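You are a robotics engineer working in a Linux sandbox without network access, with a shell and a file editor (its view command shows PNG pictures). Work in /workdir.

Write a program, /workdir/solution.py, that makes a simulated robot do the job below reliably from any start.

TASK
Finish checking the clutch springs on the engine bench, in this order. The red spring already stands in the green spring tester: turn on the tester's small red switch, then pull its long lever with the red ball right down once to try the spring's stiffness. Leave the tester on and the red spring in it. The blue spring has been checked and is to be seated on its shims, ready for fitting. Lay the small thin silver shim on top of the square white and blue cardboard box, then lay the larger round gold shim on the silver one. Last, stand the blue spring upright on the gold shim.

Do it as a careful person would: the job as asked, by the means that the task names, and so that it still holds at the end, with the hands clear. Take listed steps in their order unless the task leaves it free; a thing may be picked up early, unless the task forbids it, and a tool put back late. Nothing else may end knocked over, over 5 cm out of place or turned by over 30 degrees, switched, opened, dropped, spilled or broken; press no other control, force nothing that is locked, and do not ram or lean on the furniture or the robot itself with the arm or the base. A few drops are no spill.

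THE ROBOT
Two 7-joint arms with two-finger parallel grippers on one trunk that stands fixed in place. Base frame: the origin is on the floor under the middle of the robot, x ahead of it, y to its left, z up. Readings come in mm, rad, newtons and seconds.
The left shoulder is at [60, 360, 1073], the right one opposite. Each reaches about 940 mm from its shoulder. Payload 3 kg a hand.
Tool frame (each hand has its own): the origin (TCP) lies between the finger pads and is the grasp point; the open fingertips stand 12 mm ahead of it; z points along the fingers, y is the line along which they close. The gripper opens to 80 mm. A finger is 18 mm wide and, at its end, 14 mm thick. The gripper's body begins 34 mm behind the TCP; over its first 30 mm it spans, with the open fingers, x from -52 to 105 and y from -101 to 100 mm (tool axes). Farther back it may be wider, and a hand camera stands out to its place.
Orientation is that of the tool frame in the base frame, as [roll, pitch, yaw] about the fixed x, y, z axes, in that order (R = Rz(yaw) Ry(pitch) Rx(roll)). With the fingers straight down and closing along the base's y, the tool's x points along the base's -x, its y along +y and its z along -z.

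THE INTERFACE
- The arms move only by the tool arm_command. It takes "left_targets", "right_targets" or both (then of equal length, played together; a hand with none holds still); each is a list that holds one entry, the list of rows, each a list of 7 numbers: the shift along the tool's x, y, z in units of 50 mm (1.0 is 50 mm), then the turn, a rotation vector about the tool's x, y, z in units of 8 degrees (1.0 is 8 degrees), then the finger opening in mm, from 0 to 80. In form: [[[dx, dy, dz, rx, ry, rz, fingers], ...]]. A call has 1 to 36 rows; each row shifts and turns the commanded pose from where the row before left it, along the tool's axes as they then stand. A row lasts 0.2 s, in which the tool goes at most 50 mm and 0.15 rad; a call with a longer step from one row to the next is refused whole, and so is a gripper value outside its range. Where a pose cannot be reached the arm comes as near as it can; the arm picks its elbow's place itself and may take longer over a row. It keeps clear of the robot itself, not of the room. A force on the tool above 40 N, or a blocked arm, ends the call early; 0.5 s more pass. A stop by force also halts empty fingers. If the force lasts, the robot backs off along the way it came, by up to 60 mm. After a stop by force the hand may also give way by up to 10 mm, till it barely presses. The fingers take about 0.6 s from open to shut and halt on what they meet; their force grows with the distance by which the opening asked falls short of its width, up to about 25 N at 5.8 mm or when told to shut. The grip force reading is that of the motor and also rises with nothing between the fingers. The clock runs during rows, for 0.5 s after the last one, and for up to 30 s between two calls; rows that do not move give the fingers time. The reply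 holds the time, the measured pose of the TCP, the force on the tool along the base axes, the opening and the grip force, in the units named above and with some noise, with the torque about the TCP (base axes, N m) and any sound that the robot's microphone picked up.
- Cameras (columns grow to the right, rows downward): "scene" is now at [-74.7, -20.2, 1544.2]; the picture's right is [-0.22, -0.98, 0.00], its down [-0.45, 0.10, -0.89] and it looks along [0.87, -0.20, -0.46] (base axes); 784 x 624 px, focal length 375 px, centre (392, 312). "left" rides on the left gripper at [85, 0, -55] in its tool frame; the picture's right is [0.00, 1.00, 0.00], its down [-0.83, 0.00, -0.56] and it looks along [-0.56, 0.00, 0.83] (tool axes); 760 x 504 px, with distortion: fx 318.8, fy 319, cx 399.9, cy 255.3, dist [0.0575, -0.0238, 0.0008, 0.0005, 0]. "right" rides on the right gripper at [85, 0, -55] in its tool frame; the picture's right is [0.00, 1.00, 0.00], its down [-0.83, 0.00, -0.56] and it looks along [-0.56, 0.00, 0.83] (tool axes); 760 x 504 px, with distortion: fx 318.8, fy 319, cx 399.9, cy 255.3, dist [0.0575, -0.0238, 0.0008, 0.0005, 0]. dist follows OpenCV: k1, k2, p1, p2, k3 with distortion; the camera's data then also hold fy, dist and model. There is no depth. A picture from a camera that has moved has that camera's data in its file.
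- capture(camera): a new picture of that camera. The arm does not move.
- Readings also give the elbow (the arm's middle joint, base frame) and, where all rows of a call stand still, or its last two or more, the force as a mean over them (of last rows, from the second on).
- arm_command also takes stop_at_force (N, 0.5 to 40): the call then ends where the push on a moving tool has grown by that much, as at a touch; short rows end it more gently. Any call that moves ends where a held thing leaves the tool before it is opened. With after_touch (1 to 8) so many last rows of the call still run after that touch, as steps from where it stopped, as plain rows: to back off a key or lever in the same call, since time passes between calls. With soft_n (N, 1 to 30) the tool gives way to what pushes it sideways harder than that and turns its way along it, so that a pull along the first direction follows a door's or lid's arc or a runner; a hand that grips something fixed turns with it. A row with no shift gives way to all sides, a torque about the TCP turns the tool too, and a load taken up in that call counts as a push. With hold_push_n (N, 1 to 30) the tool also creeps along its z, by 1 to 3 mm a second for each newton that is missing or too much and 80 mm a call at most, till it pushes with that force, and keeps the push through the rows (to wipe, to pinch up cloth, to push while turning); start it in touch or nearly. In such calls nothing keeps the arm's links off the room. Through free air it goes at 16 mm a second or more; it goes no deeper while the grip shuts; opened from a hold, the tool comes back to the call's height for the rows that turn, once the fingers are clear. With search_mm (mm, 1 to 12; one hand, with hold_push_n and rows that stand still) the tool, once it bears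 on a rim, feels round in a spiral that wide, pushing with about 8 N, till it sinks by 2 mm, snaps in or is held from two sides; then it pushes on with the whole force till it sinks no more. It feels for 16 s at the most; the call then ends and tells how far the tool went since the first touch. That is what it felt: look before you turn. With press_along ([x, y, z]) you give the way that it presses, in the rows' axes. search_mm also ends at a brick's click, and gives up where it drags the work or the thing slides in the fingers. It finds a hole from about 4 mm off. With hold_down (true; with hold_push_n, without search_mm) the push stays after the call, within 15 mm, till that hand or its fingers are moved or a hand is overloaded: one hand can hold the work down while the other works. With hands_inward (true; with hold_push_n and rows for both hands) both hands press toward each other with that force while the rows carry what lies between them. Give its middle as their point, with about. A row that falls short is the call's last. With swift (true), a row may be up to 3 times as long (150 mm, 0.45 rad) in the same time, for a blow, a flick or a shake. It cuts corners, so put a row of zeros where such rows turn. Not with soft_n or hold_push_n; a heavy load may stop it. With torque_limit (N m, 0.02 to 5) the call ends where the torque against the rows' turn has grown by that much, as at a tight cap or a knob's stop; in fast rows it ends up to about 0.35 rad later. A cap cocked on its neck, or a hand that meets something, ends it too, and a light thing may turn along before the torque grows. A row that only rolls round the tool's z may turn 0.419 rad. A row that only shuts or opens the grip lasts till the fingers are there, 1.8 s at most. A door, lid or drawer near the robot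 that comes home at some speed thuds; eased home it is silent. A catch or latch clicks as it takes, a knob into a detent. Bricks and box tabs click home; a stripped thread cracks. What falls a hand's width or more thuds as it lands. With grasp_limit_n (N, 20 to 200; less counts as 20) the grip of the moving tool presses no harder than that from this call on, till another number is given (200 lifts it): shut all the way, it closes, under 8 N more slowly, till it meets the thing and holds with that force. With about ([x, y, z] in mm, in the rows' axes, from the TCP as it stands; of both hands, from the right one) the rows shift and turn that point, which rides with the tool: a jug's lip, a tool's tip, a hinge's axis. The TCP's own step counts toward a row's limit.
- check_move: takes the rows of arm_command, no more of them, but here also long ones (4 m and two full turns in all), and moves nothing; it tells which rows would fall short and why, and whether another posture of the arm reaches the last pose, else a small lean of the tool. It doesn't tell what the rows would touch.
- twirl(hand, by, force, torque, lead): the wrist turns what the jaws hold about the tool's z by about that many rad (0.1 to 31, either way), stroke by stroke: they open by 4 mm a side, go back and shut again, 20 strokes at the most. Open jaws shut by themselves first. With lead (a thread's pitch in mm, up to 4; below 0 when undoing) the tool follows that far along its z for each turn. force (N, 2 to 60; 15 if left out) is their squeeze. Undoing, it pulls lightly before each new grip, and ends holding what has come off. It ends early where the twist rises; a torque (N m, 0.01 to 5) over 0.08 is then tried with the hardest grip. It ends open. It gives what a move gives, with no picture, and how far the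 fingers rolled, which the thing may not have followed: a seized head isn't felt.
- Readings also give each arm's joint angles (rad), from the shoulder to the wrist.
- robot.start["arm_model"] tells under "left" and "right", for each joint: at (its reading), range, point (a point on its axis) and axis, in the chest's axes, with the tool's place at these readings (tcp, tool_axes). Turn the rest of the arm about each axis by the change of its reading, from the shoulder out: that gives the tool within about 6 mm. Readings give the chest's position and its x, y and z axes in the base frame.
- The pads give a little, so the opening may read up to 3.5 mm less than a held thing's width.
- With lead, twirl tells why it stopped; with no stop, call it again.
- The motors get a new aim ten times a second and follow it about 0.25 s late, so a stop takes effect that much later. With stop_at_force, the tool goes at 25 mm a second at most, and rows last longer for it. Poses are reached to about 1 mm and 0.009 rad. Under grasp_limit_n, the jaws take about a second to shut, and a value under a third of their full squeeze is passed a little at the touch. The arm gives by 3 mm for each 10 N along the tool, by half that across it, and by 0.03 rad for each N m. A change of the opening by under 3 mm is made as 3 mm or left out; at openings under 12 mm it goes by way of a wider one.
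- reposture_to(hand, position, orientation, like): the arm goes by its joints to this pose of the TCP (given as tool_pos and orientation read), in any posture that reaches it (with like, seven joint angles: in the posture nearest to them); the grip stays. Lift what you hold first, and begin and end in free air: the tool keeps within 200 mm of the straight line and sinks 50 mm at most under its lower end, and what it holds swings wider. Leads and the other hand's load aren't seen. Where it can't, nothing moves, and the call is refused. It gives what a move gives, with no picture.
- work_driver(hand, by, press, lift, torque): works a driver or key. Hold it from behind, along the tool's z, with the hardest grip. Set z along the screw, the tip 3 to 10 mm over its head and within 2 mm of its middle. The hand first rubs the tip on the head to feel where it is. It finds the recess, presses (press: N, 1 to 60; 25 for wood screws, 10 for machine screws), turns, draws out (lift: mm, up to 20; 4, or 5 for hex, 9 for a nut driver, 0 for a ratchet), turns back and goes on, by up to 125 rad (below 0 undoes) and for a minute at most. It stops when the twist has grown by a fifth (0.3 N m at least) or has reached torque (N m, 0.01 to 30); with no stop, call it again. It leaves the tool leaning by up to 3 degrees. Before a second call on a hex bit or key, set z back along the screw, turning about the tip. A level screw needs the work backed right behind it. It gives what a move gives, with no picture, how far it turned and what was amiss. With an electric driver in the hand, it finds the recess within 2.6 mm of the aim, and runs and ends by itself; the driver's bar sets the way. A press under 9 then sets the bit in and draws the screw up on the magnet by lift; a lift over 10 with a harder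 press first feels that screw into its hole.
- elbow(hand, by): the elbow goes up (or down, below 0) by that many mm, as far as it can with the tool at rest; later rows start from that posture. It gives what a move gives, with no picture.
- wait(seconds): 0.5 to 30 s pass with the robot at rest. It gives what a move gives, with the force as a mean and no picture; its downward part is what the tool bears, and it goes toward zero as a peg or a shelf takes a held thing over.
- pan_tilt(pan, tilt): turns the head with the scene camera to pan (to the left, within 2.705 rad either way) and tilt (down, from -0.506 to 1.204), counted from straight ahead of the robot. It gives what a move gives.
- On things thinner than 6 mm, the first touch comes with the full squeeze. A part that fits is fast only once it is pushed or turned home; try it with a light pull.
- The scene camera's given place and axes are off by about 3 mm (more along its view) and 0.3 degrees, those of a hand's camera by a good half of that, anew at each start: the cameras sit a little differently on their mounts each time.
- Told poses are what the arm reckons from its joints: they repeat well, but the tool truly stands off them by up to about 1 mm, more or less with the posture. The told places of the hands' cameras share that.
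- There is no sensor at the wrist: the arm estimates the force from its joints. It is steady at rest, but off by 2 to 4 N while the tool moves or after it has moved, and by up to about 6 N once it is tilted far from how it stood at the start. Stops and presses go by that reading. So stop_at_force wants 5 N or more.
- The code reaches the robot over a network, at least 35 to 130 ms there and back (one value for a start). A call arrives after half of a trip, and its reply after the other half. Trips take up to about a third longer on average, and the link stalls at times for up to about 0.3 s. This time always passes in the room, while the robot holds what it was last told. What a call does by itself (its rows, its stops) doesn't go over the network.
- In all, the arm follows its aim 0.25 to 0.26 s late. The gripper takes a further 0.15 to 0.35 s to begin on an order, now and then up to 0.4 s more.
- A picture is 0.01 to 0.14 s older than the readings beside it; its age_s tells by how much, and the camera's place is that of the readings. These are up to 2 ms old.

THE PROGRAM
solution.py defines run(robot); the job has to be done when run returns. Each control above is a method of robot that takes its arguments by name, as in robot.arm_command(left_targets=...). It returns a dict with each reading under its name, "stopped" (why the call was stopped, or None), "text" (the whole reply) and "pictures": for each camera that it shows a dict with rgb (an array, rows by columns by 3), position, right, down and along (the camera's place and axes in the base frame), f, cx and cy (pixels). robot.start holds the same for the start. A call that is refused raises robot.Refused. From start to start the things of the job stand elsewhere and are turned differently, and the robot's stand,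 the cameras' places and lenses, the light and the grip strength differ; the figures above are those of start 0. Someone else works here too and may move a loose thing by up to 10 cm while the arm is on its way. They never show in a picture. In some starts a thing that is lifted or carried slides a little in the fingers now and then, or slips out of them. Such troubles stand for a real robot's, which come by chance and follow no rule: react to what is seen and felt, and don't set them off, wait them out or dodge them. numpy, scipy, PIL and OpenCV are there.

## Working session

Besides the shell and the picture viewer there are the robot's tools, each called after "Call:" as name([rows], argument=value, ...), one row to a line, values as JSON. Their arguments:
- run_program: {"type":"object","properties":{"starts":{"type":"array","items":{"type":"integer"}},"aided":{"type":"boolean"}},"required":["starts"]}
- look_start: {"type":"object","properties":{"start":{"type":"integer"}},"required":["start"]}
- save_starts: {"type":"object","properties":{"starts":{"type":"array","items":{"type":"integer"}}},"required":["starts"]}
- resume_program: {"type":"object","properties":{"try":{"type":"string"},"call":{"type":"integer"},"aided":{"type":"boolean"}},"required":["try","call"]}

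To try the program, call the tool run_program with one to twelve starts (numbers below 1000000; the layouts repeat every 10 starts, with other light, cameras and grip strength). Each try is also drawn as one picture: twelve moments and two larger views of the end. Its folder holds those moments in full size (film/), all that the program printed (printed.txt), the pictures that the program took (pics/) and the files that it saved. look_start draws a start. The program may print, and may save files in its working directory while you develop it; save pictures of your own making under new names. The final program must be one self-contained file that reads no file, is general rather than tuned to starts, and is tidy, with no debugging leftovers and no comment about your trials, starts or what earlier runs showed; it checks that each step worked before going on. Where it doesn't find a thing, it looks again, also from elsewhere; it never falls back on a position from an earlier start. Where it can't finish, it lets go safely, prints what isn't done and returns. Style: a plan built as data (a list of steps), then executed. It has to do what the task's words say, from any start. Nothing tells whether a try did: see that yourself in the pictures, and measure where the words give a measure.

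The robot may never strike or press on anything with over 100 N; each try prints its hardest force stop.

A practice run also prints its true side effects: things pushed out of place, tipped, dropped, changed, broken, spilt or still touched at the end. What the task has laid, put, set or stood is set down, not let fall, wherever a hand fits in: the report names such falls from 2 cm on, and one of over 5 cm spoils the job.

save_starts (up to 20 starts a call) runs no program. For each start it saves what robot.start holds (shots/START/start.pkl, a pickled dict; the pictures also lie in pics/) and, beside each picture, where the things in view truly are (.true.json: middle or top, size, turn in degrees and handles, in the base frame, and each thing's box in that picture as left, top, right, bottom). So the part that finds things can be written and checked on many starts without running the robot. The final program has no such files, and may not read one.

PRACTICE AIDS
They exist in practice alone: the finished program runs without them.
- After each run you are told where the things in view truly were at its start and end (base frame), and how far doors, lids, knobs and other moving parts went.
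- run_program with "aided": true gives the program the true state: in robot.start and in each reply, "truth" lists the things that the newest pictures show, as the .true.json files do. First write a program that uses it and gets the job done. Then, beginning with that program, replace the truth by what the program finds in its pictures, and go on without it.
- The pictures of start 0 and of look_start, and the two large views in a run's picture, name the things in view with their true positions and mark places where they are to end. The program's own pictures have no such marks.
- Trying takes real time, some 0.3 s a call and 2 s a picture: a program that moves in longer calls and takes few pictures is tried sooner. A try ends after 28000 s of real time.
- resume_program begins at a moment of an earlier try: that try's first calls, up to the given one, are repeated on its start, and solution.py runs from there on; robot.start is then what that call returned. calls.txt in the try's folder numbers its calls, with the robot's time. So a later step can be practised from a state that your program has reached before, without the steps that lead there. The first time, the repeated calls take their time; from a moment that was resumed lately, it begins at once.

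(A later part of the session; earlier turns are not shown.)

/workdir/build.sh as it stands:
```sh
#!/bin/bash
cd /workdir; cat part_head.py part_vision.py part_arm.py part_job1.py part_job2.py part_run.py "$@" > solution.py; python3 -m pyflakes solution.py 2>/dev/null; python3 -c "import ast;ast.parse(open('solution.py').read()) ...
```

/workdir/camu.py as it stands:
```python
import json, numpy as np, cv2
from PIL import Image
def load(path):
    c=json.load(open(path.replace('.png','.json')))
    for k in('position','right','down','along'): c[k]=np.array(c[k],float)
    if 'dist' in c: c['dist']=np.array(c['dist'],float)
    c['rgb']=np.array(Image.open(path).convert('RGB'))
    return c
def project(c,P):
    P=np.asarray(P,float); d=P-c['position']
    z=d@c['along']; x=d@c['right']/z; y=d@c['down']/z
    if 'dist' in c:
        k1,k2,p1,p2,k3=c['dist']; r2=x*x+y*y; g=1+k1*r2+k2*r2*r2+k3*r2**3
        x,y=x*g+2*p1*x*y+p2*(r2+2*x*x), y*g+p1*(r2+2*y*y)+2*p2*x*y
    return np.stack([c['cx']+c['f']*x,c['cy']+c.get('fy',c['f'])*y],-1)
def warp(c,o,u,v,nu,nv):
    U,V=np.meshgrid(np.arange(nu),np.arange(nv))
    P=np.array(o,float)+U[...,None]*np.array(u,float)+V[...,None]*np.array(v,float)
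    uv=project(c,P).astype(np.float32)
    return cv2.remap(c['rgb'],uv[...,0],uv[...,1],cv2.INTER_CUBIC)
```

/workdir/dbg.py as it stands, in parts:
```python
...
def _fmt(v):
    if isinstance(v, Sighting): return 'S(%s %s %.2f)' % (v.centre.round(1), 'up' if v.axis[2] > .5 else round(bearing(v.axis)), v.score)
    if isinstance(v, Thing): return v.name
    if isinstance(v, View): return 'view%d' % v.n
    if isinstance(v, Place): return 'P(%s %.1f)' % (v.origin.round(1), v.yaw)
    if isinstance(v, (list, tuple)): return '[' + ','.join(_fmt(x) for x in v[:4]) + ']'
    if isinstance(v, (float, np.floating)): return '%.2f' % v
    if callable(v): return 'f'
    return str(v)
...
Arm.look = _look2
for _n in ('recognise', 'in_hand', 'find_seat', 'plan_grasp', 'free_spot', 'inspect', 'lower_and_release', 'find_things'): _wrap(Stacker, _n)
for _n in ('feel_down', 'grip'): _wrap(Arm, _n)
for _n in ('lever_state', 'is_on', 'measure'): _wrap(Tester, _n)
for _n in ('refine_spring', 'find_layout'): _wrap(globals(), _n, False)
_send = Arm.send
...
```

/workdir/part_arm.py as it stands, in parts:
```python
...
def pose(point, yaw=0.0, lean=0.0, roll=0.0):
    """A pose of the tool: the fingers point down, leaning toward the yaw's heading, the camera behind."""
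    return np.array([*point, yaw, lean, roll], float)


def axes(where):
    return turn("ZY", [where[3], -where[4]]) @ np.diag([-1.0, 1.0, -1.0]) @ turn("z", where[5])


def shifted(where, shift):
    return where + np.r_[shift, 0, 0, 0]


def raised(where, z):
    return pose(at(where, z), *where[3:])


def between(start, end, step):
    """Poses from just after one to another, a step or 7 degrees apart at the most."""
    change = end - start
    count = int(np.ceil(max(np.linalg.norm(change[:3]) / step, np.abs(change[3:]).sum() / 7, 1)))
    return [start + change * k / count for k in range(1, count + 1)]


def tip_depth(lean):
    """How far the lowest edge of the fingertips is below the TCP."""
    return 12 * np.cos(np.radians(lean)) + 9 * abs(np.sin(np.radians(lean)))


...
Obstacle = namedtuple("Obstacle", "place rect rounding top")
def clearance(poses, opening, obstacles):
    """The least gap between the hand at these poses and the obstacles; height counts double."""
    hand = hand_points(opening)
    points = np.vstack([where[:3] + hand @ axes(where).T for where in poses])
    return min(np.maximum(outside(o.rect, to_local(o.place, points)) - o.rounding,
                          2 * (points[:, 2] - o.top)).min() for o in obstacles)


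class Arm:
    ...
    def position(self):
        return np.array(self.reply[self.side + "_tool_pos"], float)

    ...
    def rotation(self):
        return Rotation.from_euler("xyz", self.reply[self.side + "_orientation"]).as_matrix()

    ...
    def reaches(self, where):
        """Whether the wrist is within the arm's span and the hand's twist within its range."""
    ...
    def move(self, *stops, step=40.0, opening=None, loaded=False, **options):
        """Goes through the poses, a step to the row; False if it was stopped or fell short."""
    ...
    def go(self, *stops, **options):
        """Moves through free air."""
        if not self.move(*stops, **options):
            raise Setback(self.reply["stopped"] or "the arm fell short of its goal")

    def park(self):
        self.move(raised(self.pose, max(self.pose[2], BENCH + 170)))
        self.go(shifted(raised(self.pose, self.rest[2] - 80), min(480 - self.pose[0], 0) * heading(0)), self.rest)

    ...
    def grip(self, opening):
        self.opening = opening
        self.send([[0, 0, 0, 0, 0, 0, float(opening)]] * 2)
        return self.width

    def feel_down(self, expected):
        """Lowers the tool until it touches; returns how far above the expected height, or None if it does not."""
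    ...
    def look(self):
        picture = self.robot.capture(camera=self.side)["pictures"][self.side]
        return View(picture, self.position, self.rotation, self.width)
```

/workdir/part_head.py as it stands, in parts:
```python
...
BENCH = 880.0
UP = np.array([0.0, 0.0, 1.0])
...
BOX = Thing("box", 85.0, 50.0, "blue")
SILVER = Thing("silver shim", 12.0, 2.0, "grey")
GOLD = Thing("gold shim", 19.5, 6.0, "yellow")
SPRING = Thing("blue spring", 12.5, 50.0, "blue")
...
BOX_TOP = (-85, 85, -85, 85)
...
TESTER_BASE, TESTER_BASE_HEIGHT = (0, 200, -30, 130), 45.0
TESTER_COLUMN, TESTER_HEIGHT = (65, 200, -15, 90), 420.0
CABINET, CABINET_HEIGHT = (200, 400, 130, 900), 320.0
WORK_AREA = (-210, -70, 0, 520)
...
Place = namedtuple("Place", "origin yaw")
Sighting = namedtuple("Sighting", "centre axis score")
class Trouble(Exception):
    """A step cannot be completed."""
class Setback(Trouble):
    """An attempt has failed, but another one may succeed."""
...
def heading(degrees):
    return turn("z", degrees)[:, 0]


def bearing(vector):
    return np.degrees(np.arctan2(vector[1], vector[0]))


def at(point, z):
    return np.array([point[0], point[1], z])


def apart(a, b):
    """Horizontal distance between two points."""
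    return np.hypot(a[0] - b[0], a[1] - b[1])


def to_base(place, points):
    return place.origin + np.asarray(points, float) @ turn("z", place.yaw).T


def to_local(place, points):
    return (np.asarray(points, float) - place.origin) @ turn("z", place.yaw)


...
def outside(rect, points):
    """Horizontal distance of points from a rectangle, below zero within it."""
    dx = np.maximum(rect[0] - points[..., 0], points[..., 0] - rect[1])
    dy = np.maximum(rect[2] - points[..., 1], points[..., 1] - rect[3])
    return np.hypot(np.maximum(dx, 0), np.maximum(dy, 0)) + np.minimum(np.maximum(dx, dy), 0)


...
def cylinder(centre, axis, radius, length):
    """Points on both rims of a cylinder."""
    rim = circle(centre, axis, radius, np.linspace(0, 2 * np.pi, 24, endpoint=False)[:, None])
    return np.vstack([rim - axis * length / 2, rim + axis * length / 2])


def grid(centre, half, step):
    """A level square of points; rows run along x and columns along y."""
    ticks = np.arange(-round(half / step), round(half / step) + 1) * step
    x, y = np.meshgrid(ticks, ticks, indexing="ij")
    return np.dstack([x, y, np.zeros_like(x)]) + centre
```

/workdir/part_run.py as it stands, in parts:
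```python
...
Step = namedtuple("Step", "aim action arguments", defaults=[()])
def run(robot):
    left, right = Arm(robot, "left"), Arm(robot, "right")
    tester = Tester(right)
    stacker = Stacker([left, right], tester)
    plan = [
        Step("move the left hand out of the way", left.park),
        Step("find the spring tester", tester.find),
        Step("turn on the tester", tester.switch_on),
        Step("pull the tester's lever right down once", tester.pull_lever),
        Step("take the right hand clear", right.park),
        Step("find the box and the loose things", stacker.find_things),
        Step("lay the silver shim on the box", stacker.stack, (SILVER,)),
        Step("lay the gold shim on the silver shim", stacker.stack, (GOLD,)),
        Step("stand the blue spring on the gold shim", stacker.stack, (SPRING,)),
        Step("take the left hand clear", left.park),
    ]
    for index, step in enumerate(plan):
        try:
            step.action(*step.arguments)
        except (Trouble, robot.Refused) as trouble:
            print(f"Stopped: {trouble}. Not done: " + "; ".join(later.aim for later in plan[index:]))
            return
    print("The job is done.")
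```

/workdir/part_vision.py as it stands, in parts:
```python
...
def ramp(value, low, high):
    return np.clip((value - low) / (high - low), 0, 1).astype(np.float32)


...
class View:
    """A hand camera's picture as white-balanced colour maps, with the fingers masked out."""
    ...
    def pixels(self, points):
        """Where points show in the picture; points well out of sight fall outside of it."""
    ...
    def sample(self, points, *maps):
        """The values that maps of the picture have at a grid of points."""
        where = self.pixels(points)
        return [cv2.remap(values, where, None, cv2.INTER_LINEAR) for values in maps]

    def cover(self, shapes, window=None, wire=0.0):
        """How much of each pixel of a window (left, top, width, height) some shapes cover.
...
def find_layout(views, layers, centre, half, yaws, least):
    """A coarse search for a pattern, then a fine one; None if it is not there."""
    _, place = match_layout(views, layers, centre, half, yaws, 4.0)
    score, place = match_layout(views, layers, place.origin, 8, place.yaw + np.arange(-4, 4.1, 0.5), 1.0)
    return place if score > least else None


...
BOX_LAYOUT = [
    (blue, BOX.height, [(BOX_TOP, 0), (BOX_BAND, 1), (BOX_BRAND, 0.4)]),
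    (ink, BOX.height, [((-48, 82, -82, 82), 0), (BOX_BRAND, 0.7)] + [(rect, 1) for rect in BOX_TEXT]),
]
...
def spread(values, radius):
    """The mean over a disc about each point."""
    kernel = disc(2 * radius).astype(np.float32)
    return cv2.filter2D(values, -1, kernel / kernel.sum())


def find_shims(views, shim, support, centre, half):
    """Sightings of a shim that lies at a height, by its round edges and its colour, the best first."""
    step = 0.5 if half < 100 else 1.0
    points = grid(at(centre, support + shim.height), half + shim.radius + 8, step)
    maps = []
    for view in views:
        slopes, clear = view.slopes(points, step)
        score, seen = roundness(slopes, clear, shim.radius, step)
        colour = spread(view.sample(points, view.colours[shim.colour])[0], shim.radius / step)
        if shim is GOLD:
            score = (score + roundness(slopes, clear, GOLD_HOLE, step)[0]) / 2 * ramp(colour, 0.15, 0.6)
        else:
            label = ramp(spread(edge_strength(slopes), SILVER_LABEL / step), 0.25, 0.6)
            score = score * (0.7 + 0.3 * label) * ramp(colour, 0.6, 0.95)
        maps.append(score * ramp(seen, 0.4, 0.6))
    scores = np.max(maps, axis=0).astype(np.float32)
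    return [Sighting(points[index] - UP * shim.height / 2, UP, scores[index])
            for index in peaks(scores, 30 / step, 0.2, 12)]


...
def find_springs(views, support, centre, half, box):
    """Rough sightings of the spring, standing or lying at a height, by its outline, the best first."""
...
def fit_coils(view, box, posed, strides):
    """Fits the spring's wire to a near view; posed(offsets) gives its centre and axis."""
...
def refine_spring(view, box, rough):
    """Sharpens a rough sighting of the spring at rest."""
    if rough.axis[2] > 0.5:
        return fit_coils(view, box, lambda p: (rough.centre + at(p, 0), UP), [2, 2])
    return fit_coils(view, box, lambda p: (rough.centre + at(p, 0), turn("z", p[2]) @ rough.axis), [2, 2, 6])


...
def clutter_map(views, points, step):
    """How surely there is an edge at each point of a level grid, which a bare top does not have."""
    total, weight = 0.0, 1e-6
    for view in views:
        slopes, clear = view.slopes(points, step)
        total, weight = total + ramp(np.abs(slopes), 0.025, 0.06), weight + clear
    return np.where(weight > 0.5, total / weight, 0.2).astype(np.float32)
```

```bash
cd /workdir && python3 - <<'E'
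s=open('part_vision.py').read()
s=s.replace('''def find_shims(views, shim, support, centre, half):
    """Sightings of a shim that lies at a height, by its round edges and its colour, the best first."""''','''def find_shims(views, shim, support, centre, half, mirroring=False):
    """Sightings of a shim that lies at a height, the best first.

    A shim is known by its round edges and, unless it mirrors something held over it, by its colour.
    """''')
s=s.replace('''        colour = spread(view.sample(points, view.colours[shim.colour])[0], shim.radius / step)
''','''        colour = np.float32(1) if mirroring else spread(view.sample(points, view.colours[shim.colour])[0], shim.radius / step)
''')
open('part_vision.py','w').write(s)
E
cat > part_job2.py <<'E'


# ------------------------------------------------------------------ the stack

LAYERS = [SILVER, GOLD, SPRING]
OPENING = {SILVER: 40.0, GOLD: 56.0, SPRING: 54.0}
SURE_SCORE = {SILVER: 0.33, GOLD: 0.4, SPRING: 0.55}
TOLERANCE = {SILVER: 30.0, GOLD: 5.0, SPRING: 6.5}
LEANS = (0, 8, 15, 22)
CARRY_GAP = 14.0  # between a carried thing and the top of the stack
HELD_COILS_BIAS = 2.5  # how much too far from the camera the coils of a held spring seem
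BENCH_SQUARE = ([620, 140], 440)
SURVEYS = [
    [(500, 420, 1150), (500, 170, 1150), (500, -80, 1150)],
    [(440, 480, 1090), (440, 290, 1090), (440, 100, 1090), (440, -90, 1090), (440, -250, 1110)],
    [(600, -20, 1090), (620, 170, 1090), (640, 360, 1090), (600, 550, 1110)],
]

Grasp = namedtuple("Grasp", "thing centre axis")  # centre and axis are in the tool frame


def standing(axis):
    return abs(axis[2]) > 0.5


def half_height(thing, axis):
    return thing.height / 2 if standing(axis) else thing.radius


def layer_below(thing):
    return LAYERS[LAYERS.index(thing) - 1] if thing is not LAYERS[0] else None


def seat_height(thing):
    """The height at which a layer of the stack rests."""
    return BENCH + BOX.height + sum(layer.height for layer in LAYERS[:LAYERS.index(thing)])


class Stacker:
    """Finds the box, the shims and the blue spring, and stacks them.

    The first arm does the stacking; the second one only brings it what is out of its reach.
    """

    def __init__(self, arms, tester):
        self.arms, self.arm, self.tester = arms, arms[0], tester
        self.box, self.overview, self.seen = None, [], {}
        self.grasp, self.failed_grasps, self.spring_stood = None, [], np.zeros(3)

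    # Planning the hand's poses.

    def obstacles(self, level, ignore=None):
        """What is known to rise above a level."""
        tester = self.tester.place
        known = [Obstacle(tester, TESTER_BASE, 0, BENCH + TESTER_BASE_HEIGHT),
                 Obstacle(tester, TESTER_COLUMN, 20, BENCH + TESTER_HEIGHT),
                 Obstacle(tester, CABINET, 0, BENCH + CABINET_HEIGHT)]
        if self.box:
            known.append(Obstacle(self.box, BOX_TOP, 0, BENCH + BOX.height))
        for thing, (centre, axis, _) in self.seen.items():
            if thing is not ignore:
                radius = thing.radius + 4 if standing(axis) else thing.height / 2 + 4
                known.append(Obstacle(Place(centre, 0), (0, 0, 0, 0), radius, centre[2] + half_height(thing, axis)))
        return [obstacle for obstacle in known if obstacle.top > level + 1]

    def stance(self, point, build, obstacles, opening=80.0, leans=LEANS, yaws=None, cost=lambda where: 0):
        """The best of the poses build(yaw, lean) at a point: in reach, clear of things and little turned."""
        azimuth, options = self.arm.azimuth(point), []
        for yaw, lean in product(azimuth + np.arange(-180, 181, 15) if yaws is None else yaws, leans):
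            where = build(yaw, lean)
            if self.arm.reaches(where) and self.arm.reaches(shifted(where, 60 * UP)):
                squeeze = max(14 - clearance([where], opening, obstacles), 0) / 4
                options.append((abs(yaw - azimuth) / 90 + abs(lean) / 20 + squeeze ** 2 + cost(where), where))
        if not options:
            raise Setback("a place is out of reach")
        return min(options, key=lambda option: option[0])[1]

    def holding(self, bottom, yaw, lean):
        """The pose that has the middle of the held thing's underside at a point."""
        thing, centre, axis = self.grasp
        where = pose(bottom, yaw, lean)
        return shifted(where, half_height(thing, axes(where) @ axis) * UP - axes(where) @ centre)

    def cruise_height(self):
        """The hand's height on its way; what it holds goes just clear of the stack, so that it cannot fall far."""
        if not self.grasp:
            return BENCH + 102
        return self.holding((seat_height(self.grasp.thing) + CARRY_GAP) * UP, *self.arm.pose[3:5])[2]

    def travel(self, goal, **options):
        """Goes to a pose, over the low things and round the tall ones."""
        start, end = (raised(where, max(where[2], self.cruise_height())) for where in (self.arm.pose, goal))
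        obstacles = self.obstacles(BENCH + 70)

        def room(via):
            return min(clearance(between(start, via, 30) + between(via, end, 30), 80, obstacles), 20)

        via = max((shifted((start + end) / 2, -back * heading(0)) for back in (0, 70, 140)), key=room)
        self.arm.go(start, via, end, goal, step=30 if self.grasp else 40, **options)

    def take_arm(self, arm):
        if arm is not self.arm:
            self.arm.park()
            self.arm = arm

    # Finding things.

    def survey(self, stations):
        """Looks over the whole bench, and finds the box anew."""
        self.take_arm(self.arms[0])
        self.overview = []
        for station in sorted(stations, key=lambda station: apart(station, self.arm.pose)):
            self.travel(pose(station, 0, 8), opening=80)
            self.overview.append(self.arm.look())
        self.follow_box(find_layout(self.overview, BOX_LAYOUT, *BENCH_SQUARE, range(0, 360, 5), 0.5))

    def follow_box(self, box):
        """Takes up a sighting of the box; returns whether it has moved, with what lies on it."""
        moved = bool(box and self.box and apart(box.origin, self.box.origin) > 15)
        for thing, sighting in self.seen.items():
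            if moved and sighting.centre[2] > BENCH + BOX.height:
                self.seen[thing] = sighting._replace(centre=to_base(box, to_local(self.box, sighting.centre)))
        self.box = box if moved or not self.box else self.box
        return moved

    def find_things(self):
        for stations in SURVEYS:
            self.survey(stations)
            if self.box:
                for thing in LAYERS:
                    for sighting in self.sightings(thing, self.overview, *BENCH_SQUARE)[:1]:
                        self.seen[thing] = sighting
                return
        raise Trouble("the box was not found")

    def level_at(self, thing, point):
        """The height of what would bear a thing at a point."""
        below = self.seen.get(layer_below(thing))
        if outside(BOX_TOP, to_local(self.box, at(point, 0))) > 0:
            return BENCH
        return seat_height(thing) if below and apart(below.centre, point) < 16 else BENCH + BOX.height

    def sightings(self, thing, views, centre, half):
        """Where a thing may be within a square, on the bench, the box or the stack, the likeliest first."""
        points = grid(at(centre, 0), half, 10).reshape(-1, 3)
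        levels, found = np.array([self.level_at(thing, point) for point in points]), []
        for level in set(levels):
            low, high = points[levels == level].min(axis=0), points[levels == level].max(axis=0)
            square = ((low + high) / 2, min((high - low).max() / 2 + 10, half))
            candidates = (find_springs(views, level, *square, self.box) if thing is SPRING
                          else find_shims(views, thing, level, *square))
            found += [sighting for sighting in candidates if abs(self.level_at(thing, sighting.centre) - level) < 10]
        return sorted(found, key=lambda sighting: -sighting.score)

    def recognise(self, thing, view, centre, half):
        """The sighting of a thing in a near view, or None if it is not surely there."""
        found = self.sightings(thing, [view], centre, half)
        if thing is SPRING:
            postures = {(standing(sighting.axis), round(sighting.centre[2])): sighting for sighting in reversed(found)}
            found = [refine_spring(view, self.box, sighting) for sighting in postures.values()]
        return max((sighting for sighting in found if sighting.score > SURE_SCORE[thing]),
                   key=lambda sighting: sighting.score, default=None)

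    def guesses(self, thing):
        """Where to look for a thing: where it was last, then wherever new surveys suggest."""
        if thing in self.seen:
            yield self.seen.pop(thing).centre
        for stations in SURVEYS:
            self.survey(stations)
            for sighting in self.sightings(thing, self.overview, *BENCH_SQUARE)[:3]:
                yield sighting.centre

    def look_down_on(self, thing, point):
        level = self.level_at(thing, point)
        able = [arm for arm in self.arms if arm.reaches(pose(at(point, level + 80), arm.azimuth(point), LEANS[-1]))]
        self.take_arm((able or self.arms)[0])
        self.travel(self.stance(point, lambda yaw, lean: pose(at(point, level + 120) - 20 * heading(yaw), yaw, lean),
                                self.obstacles(level + 60)), opening=80)
        return self.arm.look()

    def locate(self, thing):
        """Finds a thing and returns a near view of it."""
        for point in self.guesses(thing):
            with suppress(Setback):
                for _ in range(2):
                    view = self.look_down_on(thing, point)
                    sighting = self.recognise(thing, view, point, 20) or self.recognise(thing, view, point, 120)
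                    if not sighting:
                        break
                    if apart(sighting.centre, point) < 30:
                        self.seen[thing] = sighting
                        return view
                    point = sighting.centre
        raise Trouble(f"the {thing.name} was not found")

    def free_spot(self):
        """The barest place on the front of the bench, in reach of this arm and of the one that stacks."""
        tester = self.tester.place
        points = grid(to_base(tester, [-140, 260, 0]), 380, 2.0)
        clutter = clutter_map(self.overview, points, 2.0)
        crowding = spread(clutter, 55) + 3 * spread(clutter, 28)
        for obstacle in self.obstacles(BENCH):
            crowding += 0.3 * ramp(-outside(obstacle.rect, to_local(obstacle.place, points)), -130, 0) ** 2
        crowding[outside(WORK_AREA, to_local(tester, points)) > 0] = np.inf
        for arm in (self.arm, self.arms[0]):
            crowding[np.linalg.norm((points - arm.shoulder)[..., :2], axis=2) > 720] = np.inf
        return points[np.unravel_index(crowding.argmin(), crowding.shape)]

    # Picking up and setting down.

    def plan_grasp(self, thing, view):
        """The pose in which to close the fingers, with room for them beside the thing."""
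        (centre, axis, _), opening = self.seen[thing], OPENING[thing]
        level = centre[2] - half_height(thing, axis)
        points = grid(at(centre, level), 110, 1.0)
        itself, = view.sample(points, view.cover([cylinder(centre, axis, thing.radius + 5, thing.height + 5)]))
        clutter = cv2.GaussianBlur(clutter_map([view], points, 1.0) * (1 - itself), (0, 0), 1.5) * (level < BENCH + 1)

        def build(yaw, lean):
            if thing is SPRING:
                return pose(at(centre, level + 23), yaw, lean)
            back = 12 * np.sin(np.radians(lean)) - 4 * min(lean / 8, 1)
            return pose(at(centre, level + tip_depth(lean)) - back * heading(yaw), yaw, lean)

        def cost(where):
            x, y = np.abs(to_local(Place(where[:3], where[3]), points)[..., :2]).transpose(2, 0, 1)
            under_fingers = clutter[(x < 13) & (y > opening / 2 - 3) & (y < opening / 2 + 18)].mean()
            under_body = clutter[(x < 22) & (y < 104)].mean()
            failures = sum(abs((where[3] - yaw + 45) % 90 - 45) < 25 for yaw, _ in self.failed_grasps)
            return 40 * under_fingers + 3 * under_body + 3 * failures

        yaws = None if standing(axis) else bearing(axis) + np.arange(-360, 361, 180)
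        return self.stance(centre, build, self.obstacles(level, thing), opening, self.leans_for(thing), yaws, cost)

    def leans_for(self, thing):
        """The leans of the hand with which a layer's seat is in reach."""
        arm = self.arms[0]
        azimuth = arm.azimuth(self.box.origin)
        viewpoint = at(self.box.origin, seat_height(thing) + 100) + 35 * heading(azimuth)
        return [lean for lean in LEANS if arm.reaches(pose(viewpoint, azimuth, lean))] or LEANS[-1:]

    def pick(self, thing):
        """Finds a thing, checks from just above that it is still there, and takes it."""
        where = self.plan_grasp(thing, self.locate(thing))
        planned = self.seen[thing]
        hover = planned.centre[2] - half_height(thing, planned.axis) + 75
        self.travel(raised(where, hover), opening=OPENING[thing])
        sighting = self.recognise(thing, self.arm.look(), planned.centre, 10)
        if not sighting or apart(sighting.centre, planned.centre) > 9 or abs(sighting.axis @ planned.axis) < 0.95:
            raise Setback(f"the {thing.name} is no longer where it was")
        self.seen[thing] = sighting
        where = shifted(where, at(sighting.centre - planned.centre, 0))
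        self.arm.go(raised(where, hover - 5), step=8)
        self.reach_down(thing, where)
        self.close_on(thing)

    def reach_down(self, thing, where):
        """Lowers the open fingers round a thing; round a shim, till they touch what it lies on."""
        if thing is SPRING:
            gap = 0.0 if self.arm.move(where, step=5, stop_at_force=8) else self.arm.position[2] - where[2]
        else:
            gap = self.arm.feel_down(where[2]) or 0.0
        on_a_pad = gap < 20 and any(abs(gap - earlier) < 1 for _, earlier in self.failed_grasps)
        if gap > min(thing.height / 2 + 1.5, 6) and not on_a_pad:
            self.failed_grasps.append((where[3], gap))
            raise Setback(f"something is in the way beside the {thing.name}")

    def close_on(self, thing):
        """Shuts the fingers, checks the width of what they hold, and lifts it."""
        arm, (centre, axis, _) = self.arm, self.seen[thing]
        excess = arm.grip(0) - 2 * thing.radius
        if excess < -5 or excess > (3.5 if len(self.failed_grasps) < 2 else 12):
            self.failed_grasps.append((arm.pose[3], 0.0))
            arm.grip(OPENING[thing])
            raise Setback(f"the fingers did not close squarely on the {thing.name}")
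        if thing is not SPRING:
            centre = at(centre, max(centre[2], arm.position[2] - tip_depth(arm.pose[4]) + thing.height / 2))
        elif standing(axis):
            self.spring_stood = centre
        elif axis @ (centre - self.spring_stood) < 0:
            axis = -axis  # a spring topples with its top away from where it stood
        self.grasp = Grasp(thing, arm.rotation.T @ (centre - arm.position) * [1, 0, 1], arm.rotation.T @ axis)
        self.failed_grasps = []
        del self.seen[thing]
        arm.go(shifted(arm.pose, 16 * UP), step=8)

    def let_go_of(self):
        """Notes where the held thing has left the fingers."""
        (thing, centre, axis), tool = self.grasp, self.arm.rotation
        self.grasp, self.seen[thing] = None, Sighting(self.arm.position + tool @ centre, tool @ axis, 0.0)
        return thing

    def check_grasp(self):
        if self.grasp and self.arm.width < 2 * self.grasp.thing.radius - 6:
            raise Setback(f"the {self.let_go_of().name} slipped out of the fingers")

    def touch_down(self, goal):
        """Lowers the held thing till it rests; returns how far it had slid down in the fingers."""
        self.arm.go(raised(goal, self.arm.pose[2]), step=8)
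        slid = self.arm.feel_down(goal[2])
        self.check_grasp()
        if slid is None or slid > self.grasp.thing.height / 2 + 4:
            raise Setback(f"the {self.grasp.thing.name} did not come to rest at the expected height")
        self.grasp = self.grasp._replace(centre=self.grasp.centre - slid * self.arm.rotation[2])
        return slid

    def release(self):
        self.arm.grip(OPENING[self.let_go_of()])
        self.arm.go(shifted(self.arm.pose, 20 * UP), shifted(self.arm.pose, 55 * UP), step=10)

    def set_aside(self, twists=None):
        """Sets the held thing down on a bare part of the bench."""
        spot = self.free_spot()
        goal = self.stance(spot, lambda yaw, lean: self.holding(spot, yaw, lean), self.obstacles(BENCH),
                           OPENING[self.grasp.thing], [self.arm.pose[4]], twists and self.arm.azimuth(spot) + twists)
        self.travel(shifted(goal, 20 * UP))
        self.touch_down(goal)
        self.release()

    def stand_up(self):
        """Lays the fallen spring where there is room, grips it again at a slant, and turns it upright."""
        arm = self.arm
        top_ahead = self.grasp.axis[0] < 0
        self.set_aside([-90 * arm.sign if top_ahead else 90 * arm.sign])
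        laid = self.seen[SPRING]
        sighting = self.recognise(SPRING, arm.look(), laid.centre, 10)
        if not sighting or abs(sighting.axis @ laid.axis) < 0.95:
            raise Setback("the fallen spring is not where it was laid")
        yaw = arm.azimuth(laid.centre) - 90 * arm.sign
        self.seen[SPRING] = laid._replace(centre=sighting.centre, axis=heading(yaw))
        self.spring_stood = sighting.centre - 50 * heading(yaw)
        where = pose(at(sighting.centre, BENCH + 17) + 12 * heading(yaw), yaw, -52)
        arm.go(raised(arm.pose, BENCH + 110), pose(at(where, BENCH + 110), yaw), raised(where, BENCH + 90),
               raised(where, BENCH + 55))
        self.reach_down(SPRING, where)
        self.close_on(SPRING)
        upright = self.holding(at(sighting.centre, BENCH), yaw, 38)
        arm.go(raised(arm.pose, upright[2] + 12), shifted(upright, 12 * UP), step=15)
        self.touch_down(upright)
        self.release()
        arm.go(pose(at(arm.pose, BENCH + 130), yaw))

    # Stacking.

    def in_hand(self, view):
        """Where the centre of the held thing is: where it was gripped, unless a view shows otherwise."""
        thing, tool = self.grasp.thing, self.arm.rotation
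        centre = self.arm.position + tool @ self.grasp.centre
        if thing is SPRING:
            sighting = fit_coils(view, self.box, lambda p: (centre + at(tool @ at(p, 0), 0), UP), [4, 1])
            return sighting.centre + at(HELD_COILS_BIAS * tool[:, 0], 0) if sighting.score > 0.45 else centre
        found = find_shims([view], thing, centre[2] - thing.height / 2, centre, 10)
        return found[0].centre if found and found[0].score > 0.33 and apart(found[0].centre, centre) > 4.5 else centre

    def find_seat(self, thing, view, expected):
        """The middle of what a layer is to rest on, or None if that is not in its place."""
        below = layer_below(thing)
        if below:
            for sighting in find_shims([view], below, seat_height(below), expected, 10, mirroring=True):
                if sighting.score > 0.8 * SURE_SCORE[below] and apart(sighting.centre, expected) < 7:
                    return at(sighting.centre, expected[2])
        box = find_layout([view], BOX_LAYOUT, self.box.origin, 130, self.box.yaw + np.arange(-45, 46, 5), 0.3)
        if self.follow_box(box):
            raise Setback("the box has been moved")
        return expected if box and not below else None

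    def deliver(self, thing):
        """Sets the held thing on its seat, lining the two up in one picture; returns the seat."""
        arm, below = self.arm, layer_below(thing)
        expected = at(self.seen[below].centre if below else self.box.origin, seat_height(thing))
        for beyond in (25, 35):
            self.travel(self.stance(
                expected, lambda yaw, lean: self.holding(expected + CARRY_GAP * UP + beyond * heading(yaw), yaw, lean),
                self.obstacles(expected[2]), OPENING[thing], [arm.pose[4]]))
            self.check_grasp()
            view = arm.look()
            seat = self.find_seat(thing, view, expected)
            if seat is not None:
                rest = seat + thing.height / 2 * UP
                if self.touch_down(shifted(arm.pose, rest - self.in_hand(view))) > 1.5:
                    goal = shifted(arm.pose, at(rest - self.in_hand(arm.look()), 0))
                    arm.go(shifted(arm.pose, 4 * UP), step=4)
                    self.touch_down(goal)
                self.release()
                return seat
        self.set_aside()
        self.survey(SURVEYS[0])
        if below:
            self.stack(below)
        raise Setback(f"what the {thing.name} is to rest on was not in its place")

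    def inspect(self, thing, seat):
        """Checks that a layer rests on its seat, from a second side if the first leaves a doubt."""
        for twists in ([0], [-50, 50]):
            self.arm.go(self.stance(seat, lambda yaw, lean: pose(seat + 85 * UP - 10 * heading(yaw), yaw, lean),
                                    self.obstacles(seat[2] + 60), yaws=self.arm.pose[3] + twists))
            sighting = self.recognise(thing, self.arm.look(), seat, 10)
            if sighting and standing(sighting.axis) and apart(sighting.centre, seat) < TOLERANCE[thing]:
                self.seen[thing] = sighting
                return
        raise Setback(f"the {thing.name} is not well seated")

    def stack(self, thing):
        """Puts a layer on the stack, taking it up again until it is seen to rest there."""
        for _ in range(14):
            try:
                if not self.grasp:
                    self.pick(thing)
                if not standing(self.arm.rotation @ self.grasp.axis):
                    self.stand_up()
                elif self.arm is not self.arms[0]:
                    self.set_aside()
                else:
                    return self.inspect(thing, self.deliver(thing))
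            except Setback as setback:
                print(f"Trying again: {setback}")
                self.recover()
        raise Trouble(f"the {thing.name} could not be put in its place")

    def recover(self):
        """Takes stock of the fingers and rises clear."""
        with suppress(Setback):
            self.check_grasp()
        height = self.cruise_height() if self.grasp else max(self.arm.pose[2] + 40, BENCH + 120)
        self.arm.move(raised(self.arm.pose, max(self.arm.pose[2], height)), step=15)

    def finish(self):
        """Sets down whatever is still held and takes both hands clear."""
        for _ in range(3):
            with suppress(Setback):
                self.check_grasp()
                if self.grasp:
                    self.set_aside()
        for arm in self.arms:
            with suppress(Setback):
                arm.park()
E
python3 - <<'E'
s=open('/workdir/part_run.py').read()
s=s.replace('''later.aim for later in plan[index:]))
''','''later.aim for later in plan[index:]))
            with suppress(robot.Refused):
                stacker.finish()
''').replace('Step("take the left hand clear", left.park)','Step("take the hands clear", stacker.finish)')
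open('/workdir/part_run.py','w').write(s)
s=open('/workdir/dbg.py').read()
s=s.replace("'lower_and_release'","'touch_down', 'stand_up'").replace("('lever_state', 'is_on', 'measure')","('press_down', 'is_on', 'measure')")
s=s.replace("for _n in ('refine_spring', 'find_layout')","for _n in ('refine_spring', 'find_layout', 'find_shims', 'fit_coils')")
s=s.replace("    if isinstance(v, (list, tuple)): return '[' + ','.join(_fmt(x) for x in v[:4])","    if isinstance(v, (list, tuple)): return '[' + ','.join(_fmt(x) for x in v[:2])")
s=s.replace("'refine_spring', 'find_layout', 'find_shims'","'find_layout', 'find_shims'")
open('/workdir/dbg.py','w').write(s)
E
./build.sh dbg.py
```

```text
(no output)
```

Call:
run_program(starts=[31,36,32])

```text
start 31: the program ran to its end; ended at 202 s after 113 calls; force stops 0; side effects: none; picture: runs/015_start31/film.png
truly, at the start (base frame, mm): spring tester switch middle [718.0, -170.0, 902.0], turned to 0.0 degrees (shut 0.0, open 90.0); spring tester lever middle [822.0, -165.0, 1183.0], turned to -0.0 degrees (shut 0.0, open 80.0); 2.00 mm valve shim middle [660.0, -137.0, 881.0], turned -149.0 degrees; clutch kit box middle [685.0, 92.0, 905.0], turned -132.0 degrees; ride height shim middle [482.0, 155.0, 883.0], turned -77.0 degrees; clutch spring middle [475.0, -101.0, 892.0], turned -7.0 degrees
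truly, at the end (base frame, mm): spring tester switch middle [718.0, -170.0, 902.0], turned to 90.0 degrees (shut 0.0, open 90.0); spring tester lever middle [822.0, -165.0, 1183.0], turned to -0.0 degrees (shut 0.0, open 80.0); clutch kit box middle [685.0, 92.0, 905.0], turned -132.0 degrees; ride height shim middle [687.0, 90.0, 935.0], turned -89.0 degrees; clutch spring middle [691.0, 89.0, 950.0], turned -23.0 degrees; cylinder head middle [583.0, -470.0, 925.0], turned 98.0 degrees; job card pad middle [526.0, 520.0, 884.0], turned -94.0 degrees
truly, parts that move: spring tester switch turns from 0 (shut) to 90 (open) degrees: 0 at the start, 0 to 90 on the way, 90 at the end; spring tester lever turns from 0 (shut) to 80 (open) degrees: -0 at the start, -0 to 73 on the way, -0 at the end; upper coils slides from 0 (shut) to 14 (open) mm: -0 at the start, -0 to 14 on the way, -0 at the end; spring tester ram slides from 0 (shut) to 55 (open) mm: -0 at the start, -0 to 50.2 on the way, -0 at the end; keys drawer slides from 0 (shut) to 377 (open) mm: 0 at the start, 0 to 0 on the way, 0 at the end; spanners drawer slides from 0 (shut) to 377 (open) mm: 0 at the start, 0 to 0 on the way, 0 at the end; 2.55 drawer slides from 0 (shut) to 115 (open) mm: -0 at the start, -0 to -0 on the way, -0 at the end; 2.25 drawer slides from 0 (shut) to 115 (open) mm: -0 at the start, -0 to -0 on the way, -0 at the end
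The job is done.

start 36: the program ran to its end; ended at 221 s after 123 calls; force stops 0; side effects: none; picture: runs/015_start36/film.png
truly, at the start (base frame, mm): spring tester switch middle [768.0, -120.0, 902.0], turned to 0.0 degrees (shut 0.0, open 90.0); spring tester lever middle [872.0, -115.0, 1183.0], turned to -0.0 degrees (shut 0.0, open 80.0); 2.00 mm valve shim middle [540.0, 45.0, 881.0], turned 93.0 degrees; clutch kit box middle [730.0, 227.0, 905.0], turned 25.0 degrees; ride height shim middle [589.0, 257.0, 883.0], turned -118.0 degrees; clutch spring middle [598.0, -11.0, 892.0], turned -168.0 degrees
truly, at the end (base frame, mm): spring tester switch middle [768.0, -120.0, 902.0], turned to 90.0 degrees (shut 0.0, open 90.0); spring tester lever middle [872.0, -115.0, 1183.0], turned to -0.0 degrees (shut 0.0, open 80.0); clutch kit box middle [730.0, 227.0, 905.0], turned 25.0 degrees; ride height shim middle [732.0, 228.0, 935.0], turned -148.0 degrees; clutch spring middle [731.0, 230.0, 950.0], turned 169.0 degrees; cylinder head middle [633.0, -420.0, 925.0], turned 98.0 degrees; job card pad middle [600.0, 526.0, 884.0], turned -94.0 degrees
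truly, parts that move: spring tester switch turns from 0 (shut) to 90 (open) degrees: 0 at the start, 0 to 90 on the way, 90 at the end; spring tester lever turns from 0 (shut) to 80 (open) degrees: -0 at the start, -0 to 73.1 on the way, -0 at the end; upper coils slides from 0 (shut) to 14 (open) mm: -0 at the start, -0 to 14 on the way, -0 at the end; spring tester ram slides from 0 (shut) to 55 (open) mm: -0 at the start, -0 to 50.2 on the way, -0 at the end; keys drawer slides from 0 (shut) to 377 (open) mm: 0 at the start, 0 to 0 on the way, 0 at the end; spanners drawer slides from 0 (shut) to 377 (open) mm: 0 at the start, 0 to 0 on the way, 0 at the end; 2.55 drawer slides from 0 (shut) to 115 (open) mm: -0 at the start, -0 to -0 on the way, -0 at the end; 2.25 drawer slides from 0 (shut) to 115 (open) mm: -0 at the start, -0 to -0 on the way, -0 at the end
Trying again: the fingers did not close squarely on the blue spring
The job is done.

start 32: the program ran to its end; ended at 285 s after 161 calls; force stops 0; side effects: clutch spring tipped; picture: runs/015_start32/film.png
truly, at the start (base frame, mm): spring tester switch middle [768.0, -170.0, 902.0], turned to 0.0 degrees (shut 0.0, open 90.0); spring tester lever middle [872.0, -165.0, 1183.0], turned to -0.0 degrees (shut 0.0, open 80.0); 2.00 mm valve shim middle [642.0, 123.0, 881.0], turned 145.0 degrees; clutch kit box middle [786.0, 119.0, 905.0], turned -158.0 degrees; ride height shim middle [680.0, 421.0, 883.0], turned 107.0 degrees; clutch spring middle [530.0, -69.0, 892.0], turned -10.0 degrees
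truly, at the end (base frame, mm): spring tester switch middle [768.0, -170.0, 902.0], turned to 90.0 degrees (shut 0.0, open 90.0); spring tester lever middle [872.0, -165.0, 1183.0], turned to -0.0 degrees (shut 0.0, open 80.0); clutch kit box middle [786.0, 119.0, 905.0], turned -158.0 degrees; ride height shim middle [791.0, 119.0, 935.0], turned 81.0 degrees; clutch spring middle [792.0, 117.0, 975.0], turned 72.0 degrees; cylinder head middle [633.0, -470.0, 925.0], turned 98.0 degrees; job card pad middle [600.0, 560.0, 884.0], turned -94.0 degrees
truly, parts that move: spring tester switch turns from 0 (shut) to 90 (open) degrees: 0 at the start, 0 to 90 on the way, 90 at the end; spring tester lever turns from 0 (shut) to 80 (open) degrees: -0 at the start, -0 to 73.1 on the way, -0 at the end; upper coils slides from 0 (shut) to 14 (open) mm: -0 at the start, -0 to 14 on the way, -0 at the end; spring tester ram slides from 0 (shut) to 55 (open) mm: -0 at the start, -0 to 50.2 on the way, -0 at the end; keys drawer slides from 0 (shut) to 377 (open) mm: 0 at the start, 0 to 0 on the way, 0 at the end; spanners drawer slides from 0 (shut) to 377 (open) mm: 0 at the start, 0 to 0 on the way, 0 at the end; 2.55 drawer slides from 0 (shut) to 115 (open) mm: -0 at the start, -0 to -0 on the way, -0 at the end; 2.25 drawer slides from 0 (shut) to 115 (open) mm: -0 at the start, -0 to -0 on the way, -0 at the end
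Trying again: stopped in row 2 (left hand): the held thing left the tool; the commanded pose is now the measured one
Trying again: stopped in row 8 (left hand): the held thing left the tool; the commanded pose is now the measured one
The job is done.
```

```bash
cd /workdir && grep -v "^find_shims\|^find_layout" runs/015_start32/trace.txt | sed -n '22,200p' | cut -c1-150
```

```text
STOP [682.5 422.3 910.2] stopped in row 2 (left hand): the held thing left the tool; the commanded pose is now the measured one
recognise gold shim view17 [681.7 422.2 899.3] 20 -> S([680.7 424.2 883. ] up 0.52)
plan_grasp gold shim view17 -> [681.6 424.3 893.9   5.9  15.    0. ]
recognise gold shim view18 [680.7 424.2 883. ] 10 -> S([681.2 424.2 883. ] up 0.87)
feel_down 893.92 -> 0.38
grip 0 -> 38.20
find_seat gold shim view19 [792. 119. 932.] -> [793.5 119.  932. ]
in_hand view19 -> [817.1 111.4 949.3]
feel_down 945.64 -> 0.46
touch_down [792.2 118.8 945.6 -18.2  15.    0. ] -> 0.46
grip 56.00 -> 55.90
recognise gold shim view20 [793.5 119.  932. ] 10 -> S([792. 120. 935.] up 0.84)
inspect gold shim [793.5 119.  932. ] -> None
fit_coils  -> S([536.7 -73.7 892.5] 143 0.54)
fit_coils  -> S([530.7 -68.8 905. ] up 0.81)
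recognise blue spring view21 [531.1 -68.1 905. ] 20 -> S([530.7 -68.8 905. ] up 0.81)
plan_grasp blue spring view21 -> [530.7 -68.8 903.  -12.3  15.    0. ]
fit_coils  -> S([545.3 -72.3 892.5] -19 0.49)
fit_coils  -> S([532.  -68.5 905. ] up 0.81)
recognise blue spring view22 [530.7 -68.8 905. ] 10 -> S([532.  -68.5 905. ] up 0.81)
grip 0 -> 24.50
STOP [658.4  12.3 975.1] stopped in row 8 (left hand): the held thing left the tool; the commanded pose is now the measured one
fit_coils  -> S([695.4  62.5 905. ] up 0.36)
fit_coils  -> S([700.8  65.7 892.5] 123 0.48)
recognise blue spring view23 [658.1  12.4 977. ] 20 -> None
fit_coils  -> S([825.6 165.  950.5] 36 0.00)
fit_coils  -> S([570.6   3.4 905. ] up 0.32)
fit_coils  -> S([575.8  -7.9 892.5] -13 0.74)
recognise blue spring view23 [658.1  12.4 977. ] 120 -> S([575.8  -7.9 892.5] -13 0.74)
fit_coils  -> S([564.9  -0.9 905. ] up 0.45)
fit_coils  -> S([574.6  -7.3 892.5] -13 0.78)
recognise blue spring view24 [575.8  -7.9 892.5] 20 -> S([574.6  -7.3 892.5] -13 0.78)
plan_grasp blue spring view24 -> [574.6  -7.3 903.  -12.6  15.    0. ]
fit_coils  -> S([562.6  -4.3 905. ] up 0.47)
fit_coils  -> S([575.3  -6.7 892.5] -12 0.79)
recognise blue spring view25 [574.6  -7.3 892.5] 10 -> S([575.3  -6.7 892.5] -12 0.79)
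grip 0 -> 24.50
free_spot  -> [617.7 282.  880. ]
feel_down 903.20 -> 0.00
touch_down [617.7 282.1 903.2 -98.   15.    0. ] -> 0.00
grip 54.00 -> 54.50
fit_coils  -> S([619.3 295.1 905. ] up 0.45)
fit_coils  -> S([617.8 282.7 892.5] 81 0.76)
recognise blue spring view26 [617.9 282.  892.5] 10 -> S([617.8 282.7 892.5] 81 0.76)
grip 0 -> 24.50
feel_down 917.43 -> 0.77
touch_down [618.4 286.9 917.4 -98.   38.    0. ] -> 0.77
grip 54.00 -> 54.50
stand_up  -> None
fit_coils  -> S([632.1 282.2 892.5] -3 0.57)
fit_coils  -> S([619.9 282.9 905. ] up 0.79)
recognise blue spring view27 [618.1 282.1 905. ] 20 -> S([619.9 282.9 905. ] up 0.79)
plan_grasp blue spring view27 -> [619.9 282.9 903.   -7.8  15.    0. ]
fit_coils  -> S([632.  280.9 892.5] -13 0.48)
fit_coils  -> S([620.  282.8 905. ] up 0.83)
recognise blue spring view28 [619.9 282.9 905. ] 10 -> S([620.  282.8 905. ] up 0.83)
grip 0 -> 24.50
find_seat blue spring view29 [792. 120. 938.] -> [792.5 119.5 938. ]
fit_coils  -> S([817.8 113.7 977.2] up 0.70)
in_hand view29 -> [815.5 114.4 977.2]
feel_down 961.00 -> -0.00
touch_down [792.2 117.5 961.  -18.2  15.    0. ] -> -0.00
grip 54.00 -> 53.50
fit_coils  -> S([806.5 114.4 950.5] -12 0.55)
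fit_coils  -> S([793.5 117.3 963. ] up 0.76)
recognise blue spring view30 [792.5 119.5 938. ] 10 -> S([793.5 117.3 963. ] up 0.76)
inspect blue spring [792.5 119.5 938. ] -> None
```

View /workdir/runs/015_start32/film.png

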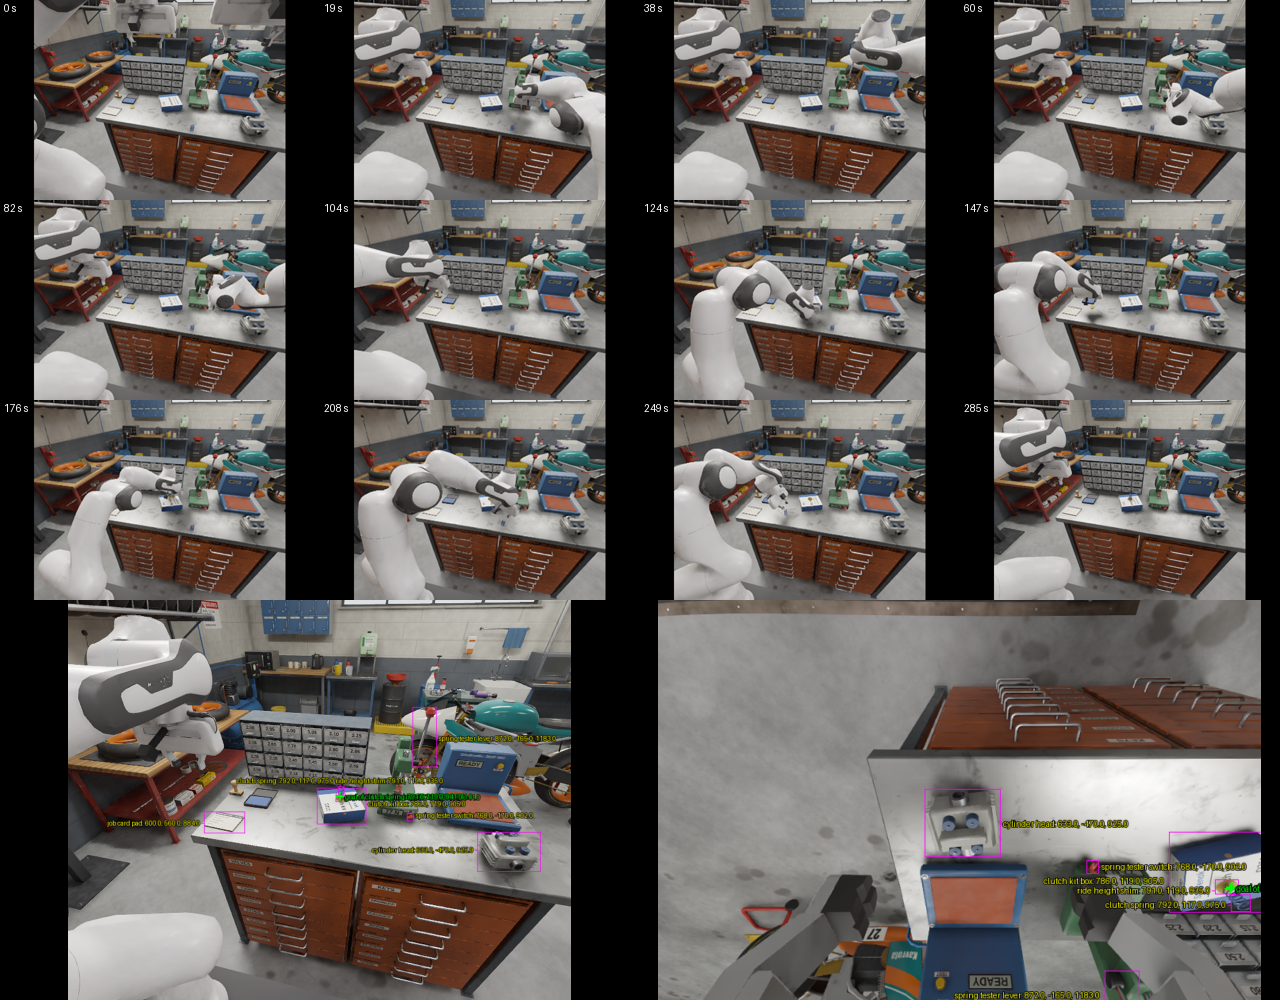

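```bash
cd /workdir && cat > tv.py <<'E'
exec(open('part_head.py').read()+open('part_vision.py').read())
import glob,pickle
from camu import load
def views(d):
    fs=sorted(f for f in glob.glob(d+'/pics/*.png') if '/000_' not in f); P=pickle.load(open(d+'/poses.pkl','rb'))
    return lambda n: View(load(fs[n-1]),*P[n-1])
def crop(v,p,r=60,size=480):
    u,w=v.pixels(np.array(p,float)[None])[0].astype(int)
    im=cv2.copyMakeBorder(v.picture['rgb'],r,r,r,r,cv2.BORDER_CONSTANT)[w:w+2*r,u:u+2*r]
    return cv2.resize(im,(size,size),interpolation=cv2.INTER_CUBIC)
def save(ims,cols,f='v/a.png'):
    while len(ims)%cols: ims.append(ims[0]*0)
    cv2.imwrite(f,np.vstack([np.hstack(ims[i:i+cols]) for i in range(0,len(ims),cols)])[...,::-1])
E
python3 - <<'E'
from tv import *
V=views('runs/015_start32')
save([crop(V(22),[532,-68.5,905],75),crop(V(28),[620,282.8,905],75),crop(V(29),[815,114,977],100),crop(V(25),[575,-7,892],75),crop(V(26),[618,283,892],75),crop(views('runs/015_start31')(len(glob.glob('runs/015_start31/pics/*.png'))-4),[712,80,977],100)],3)
E
```

```text
(no output)
```

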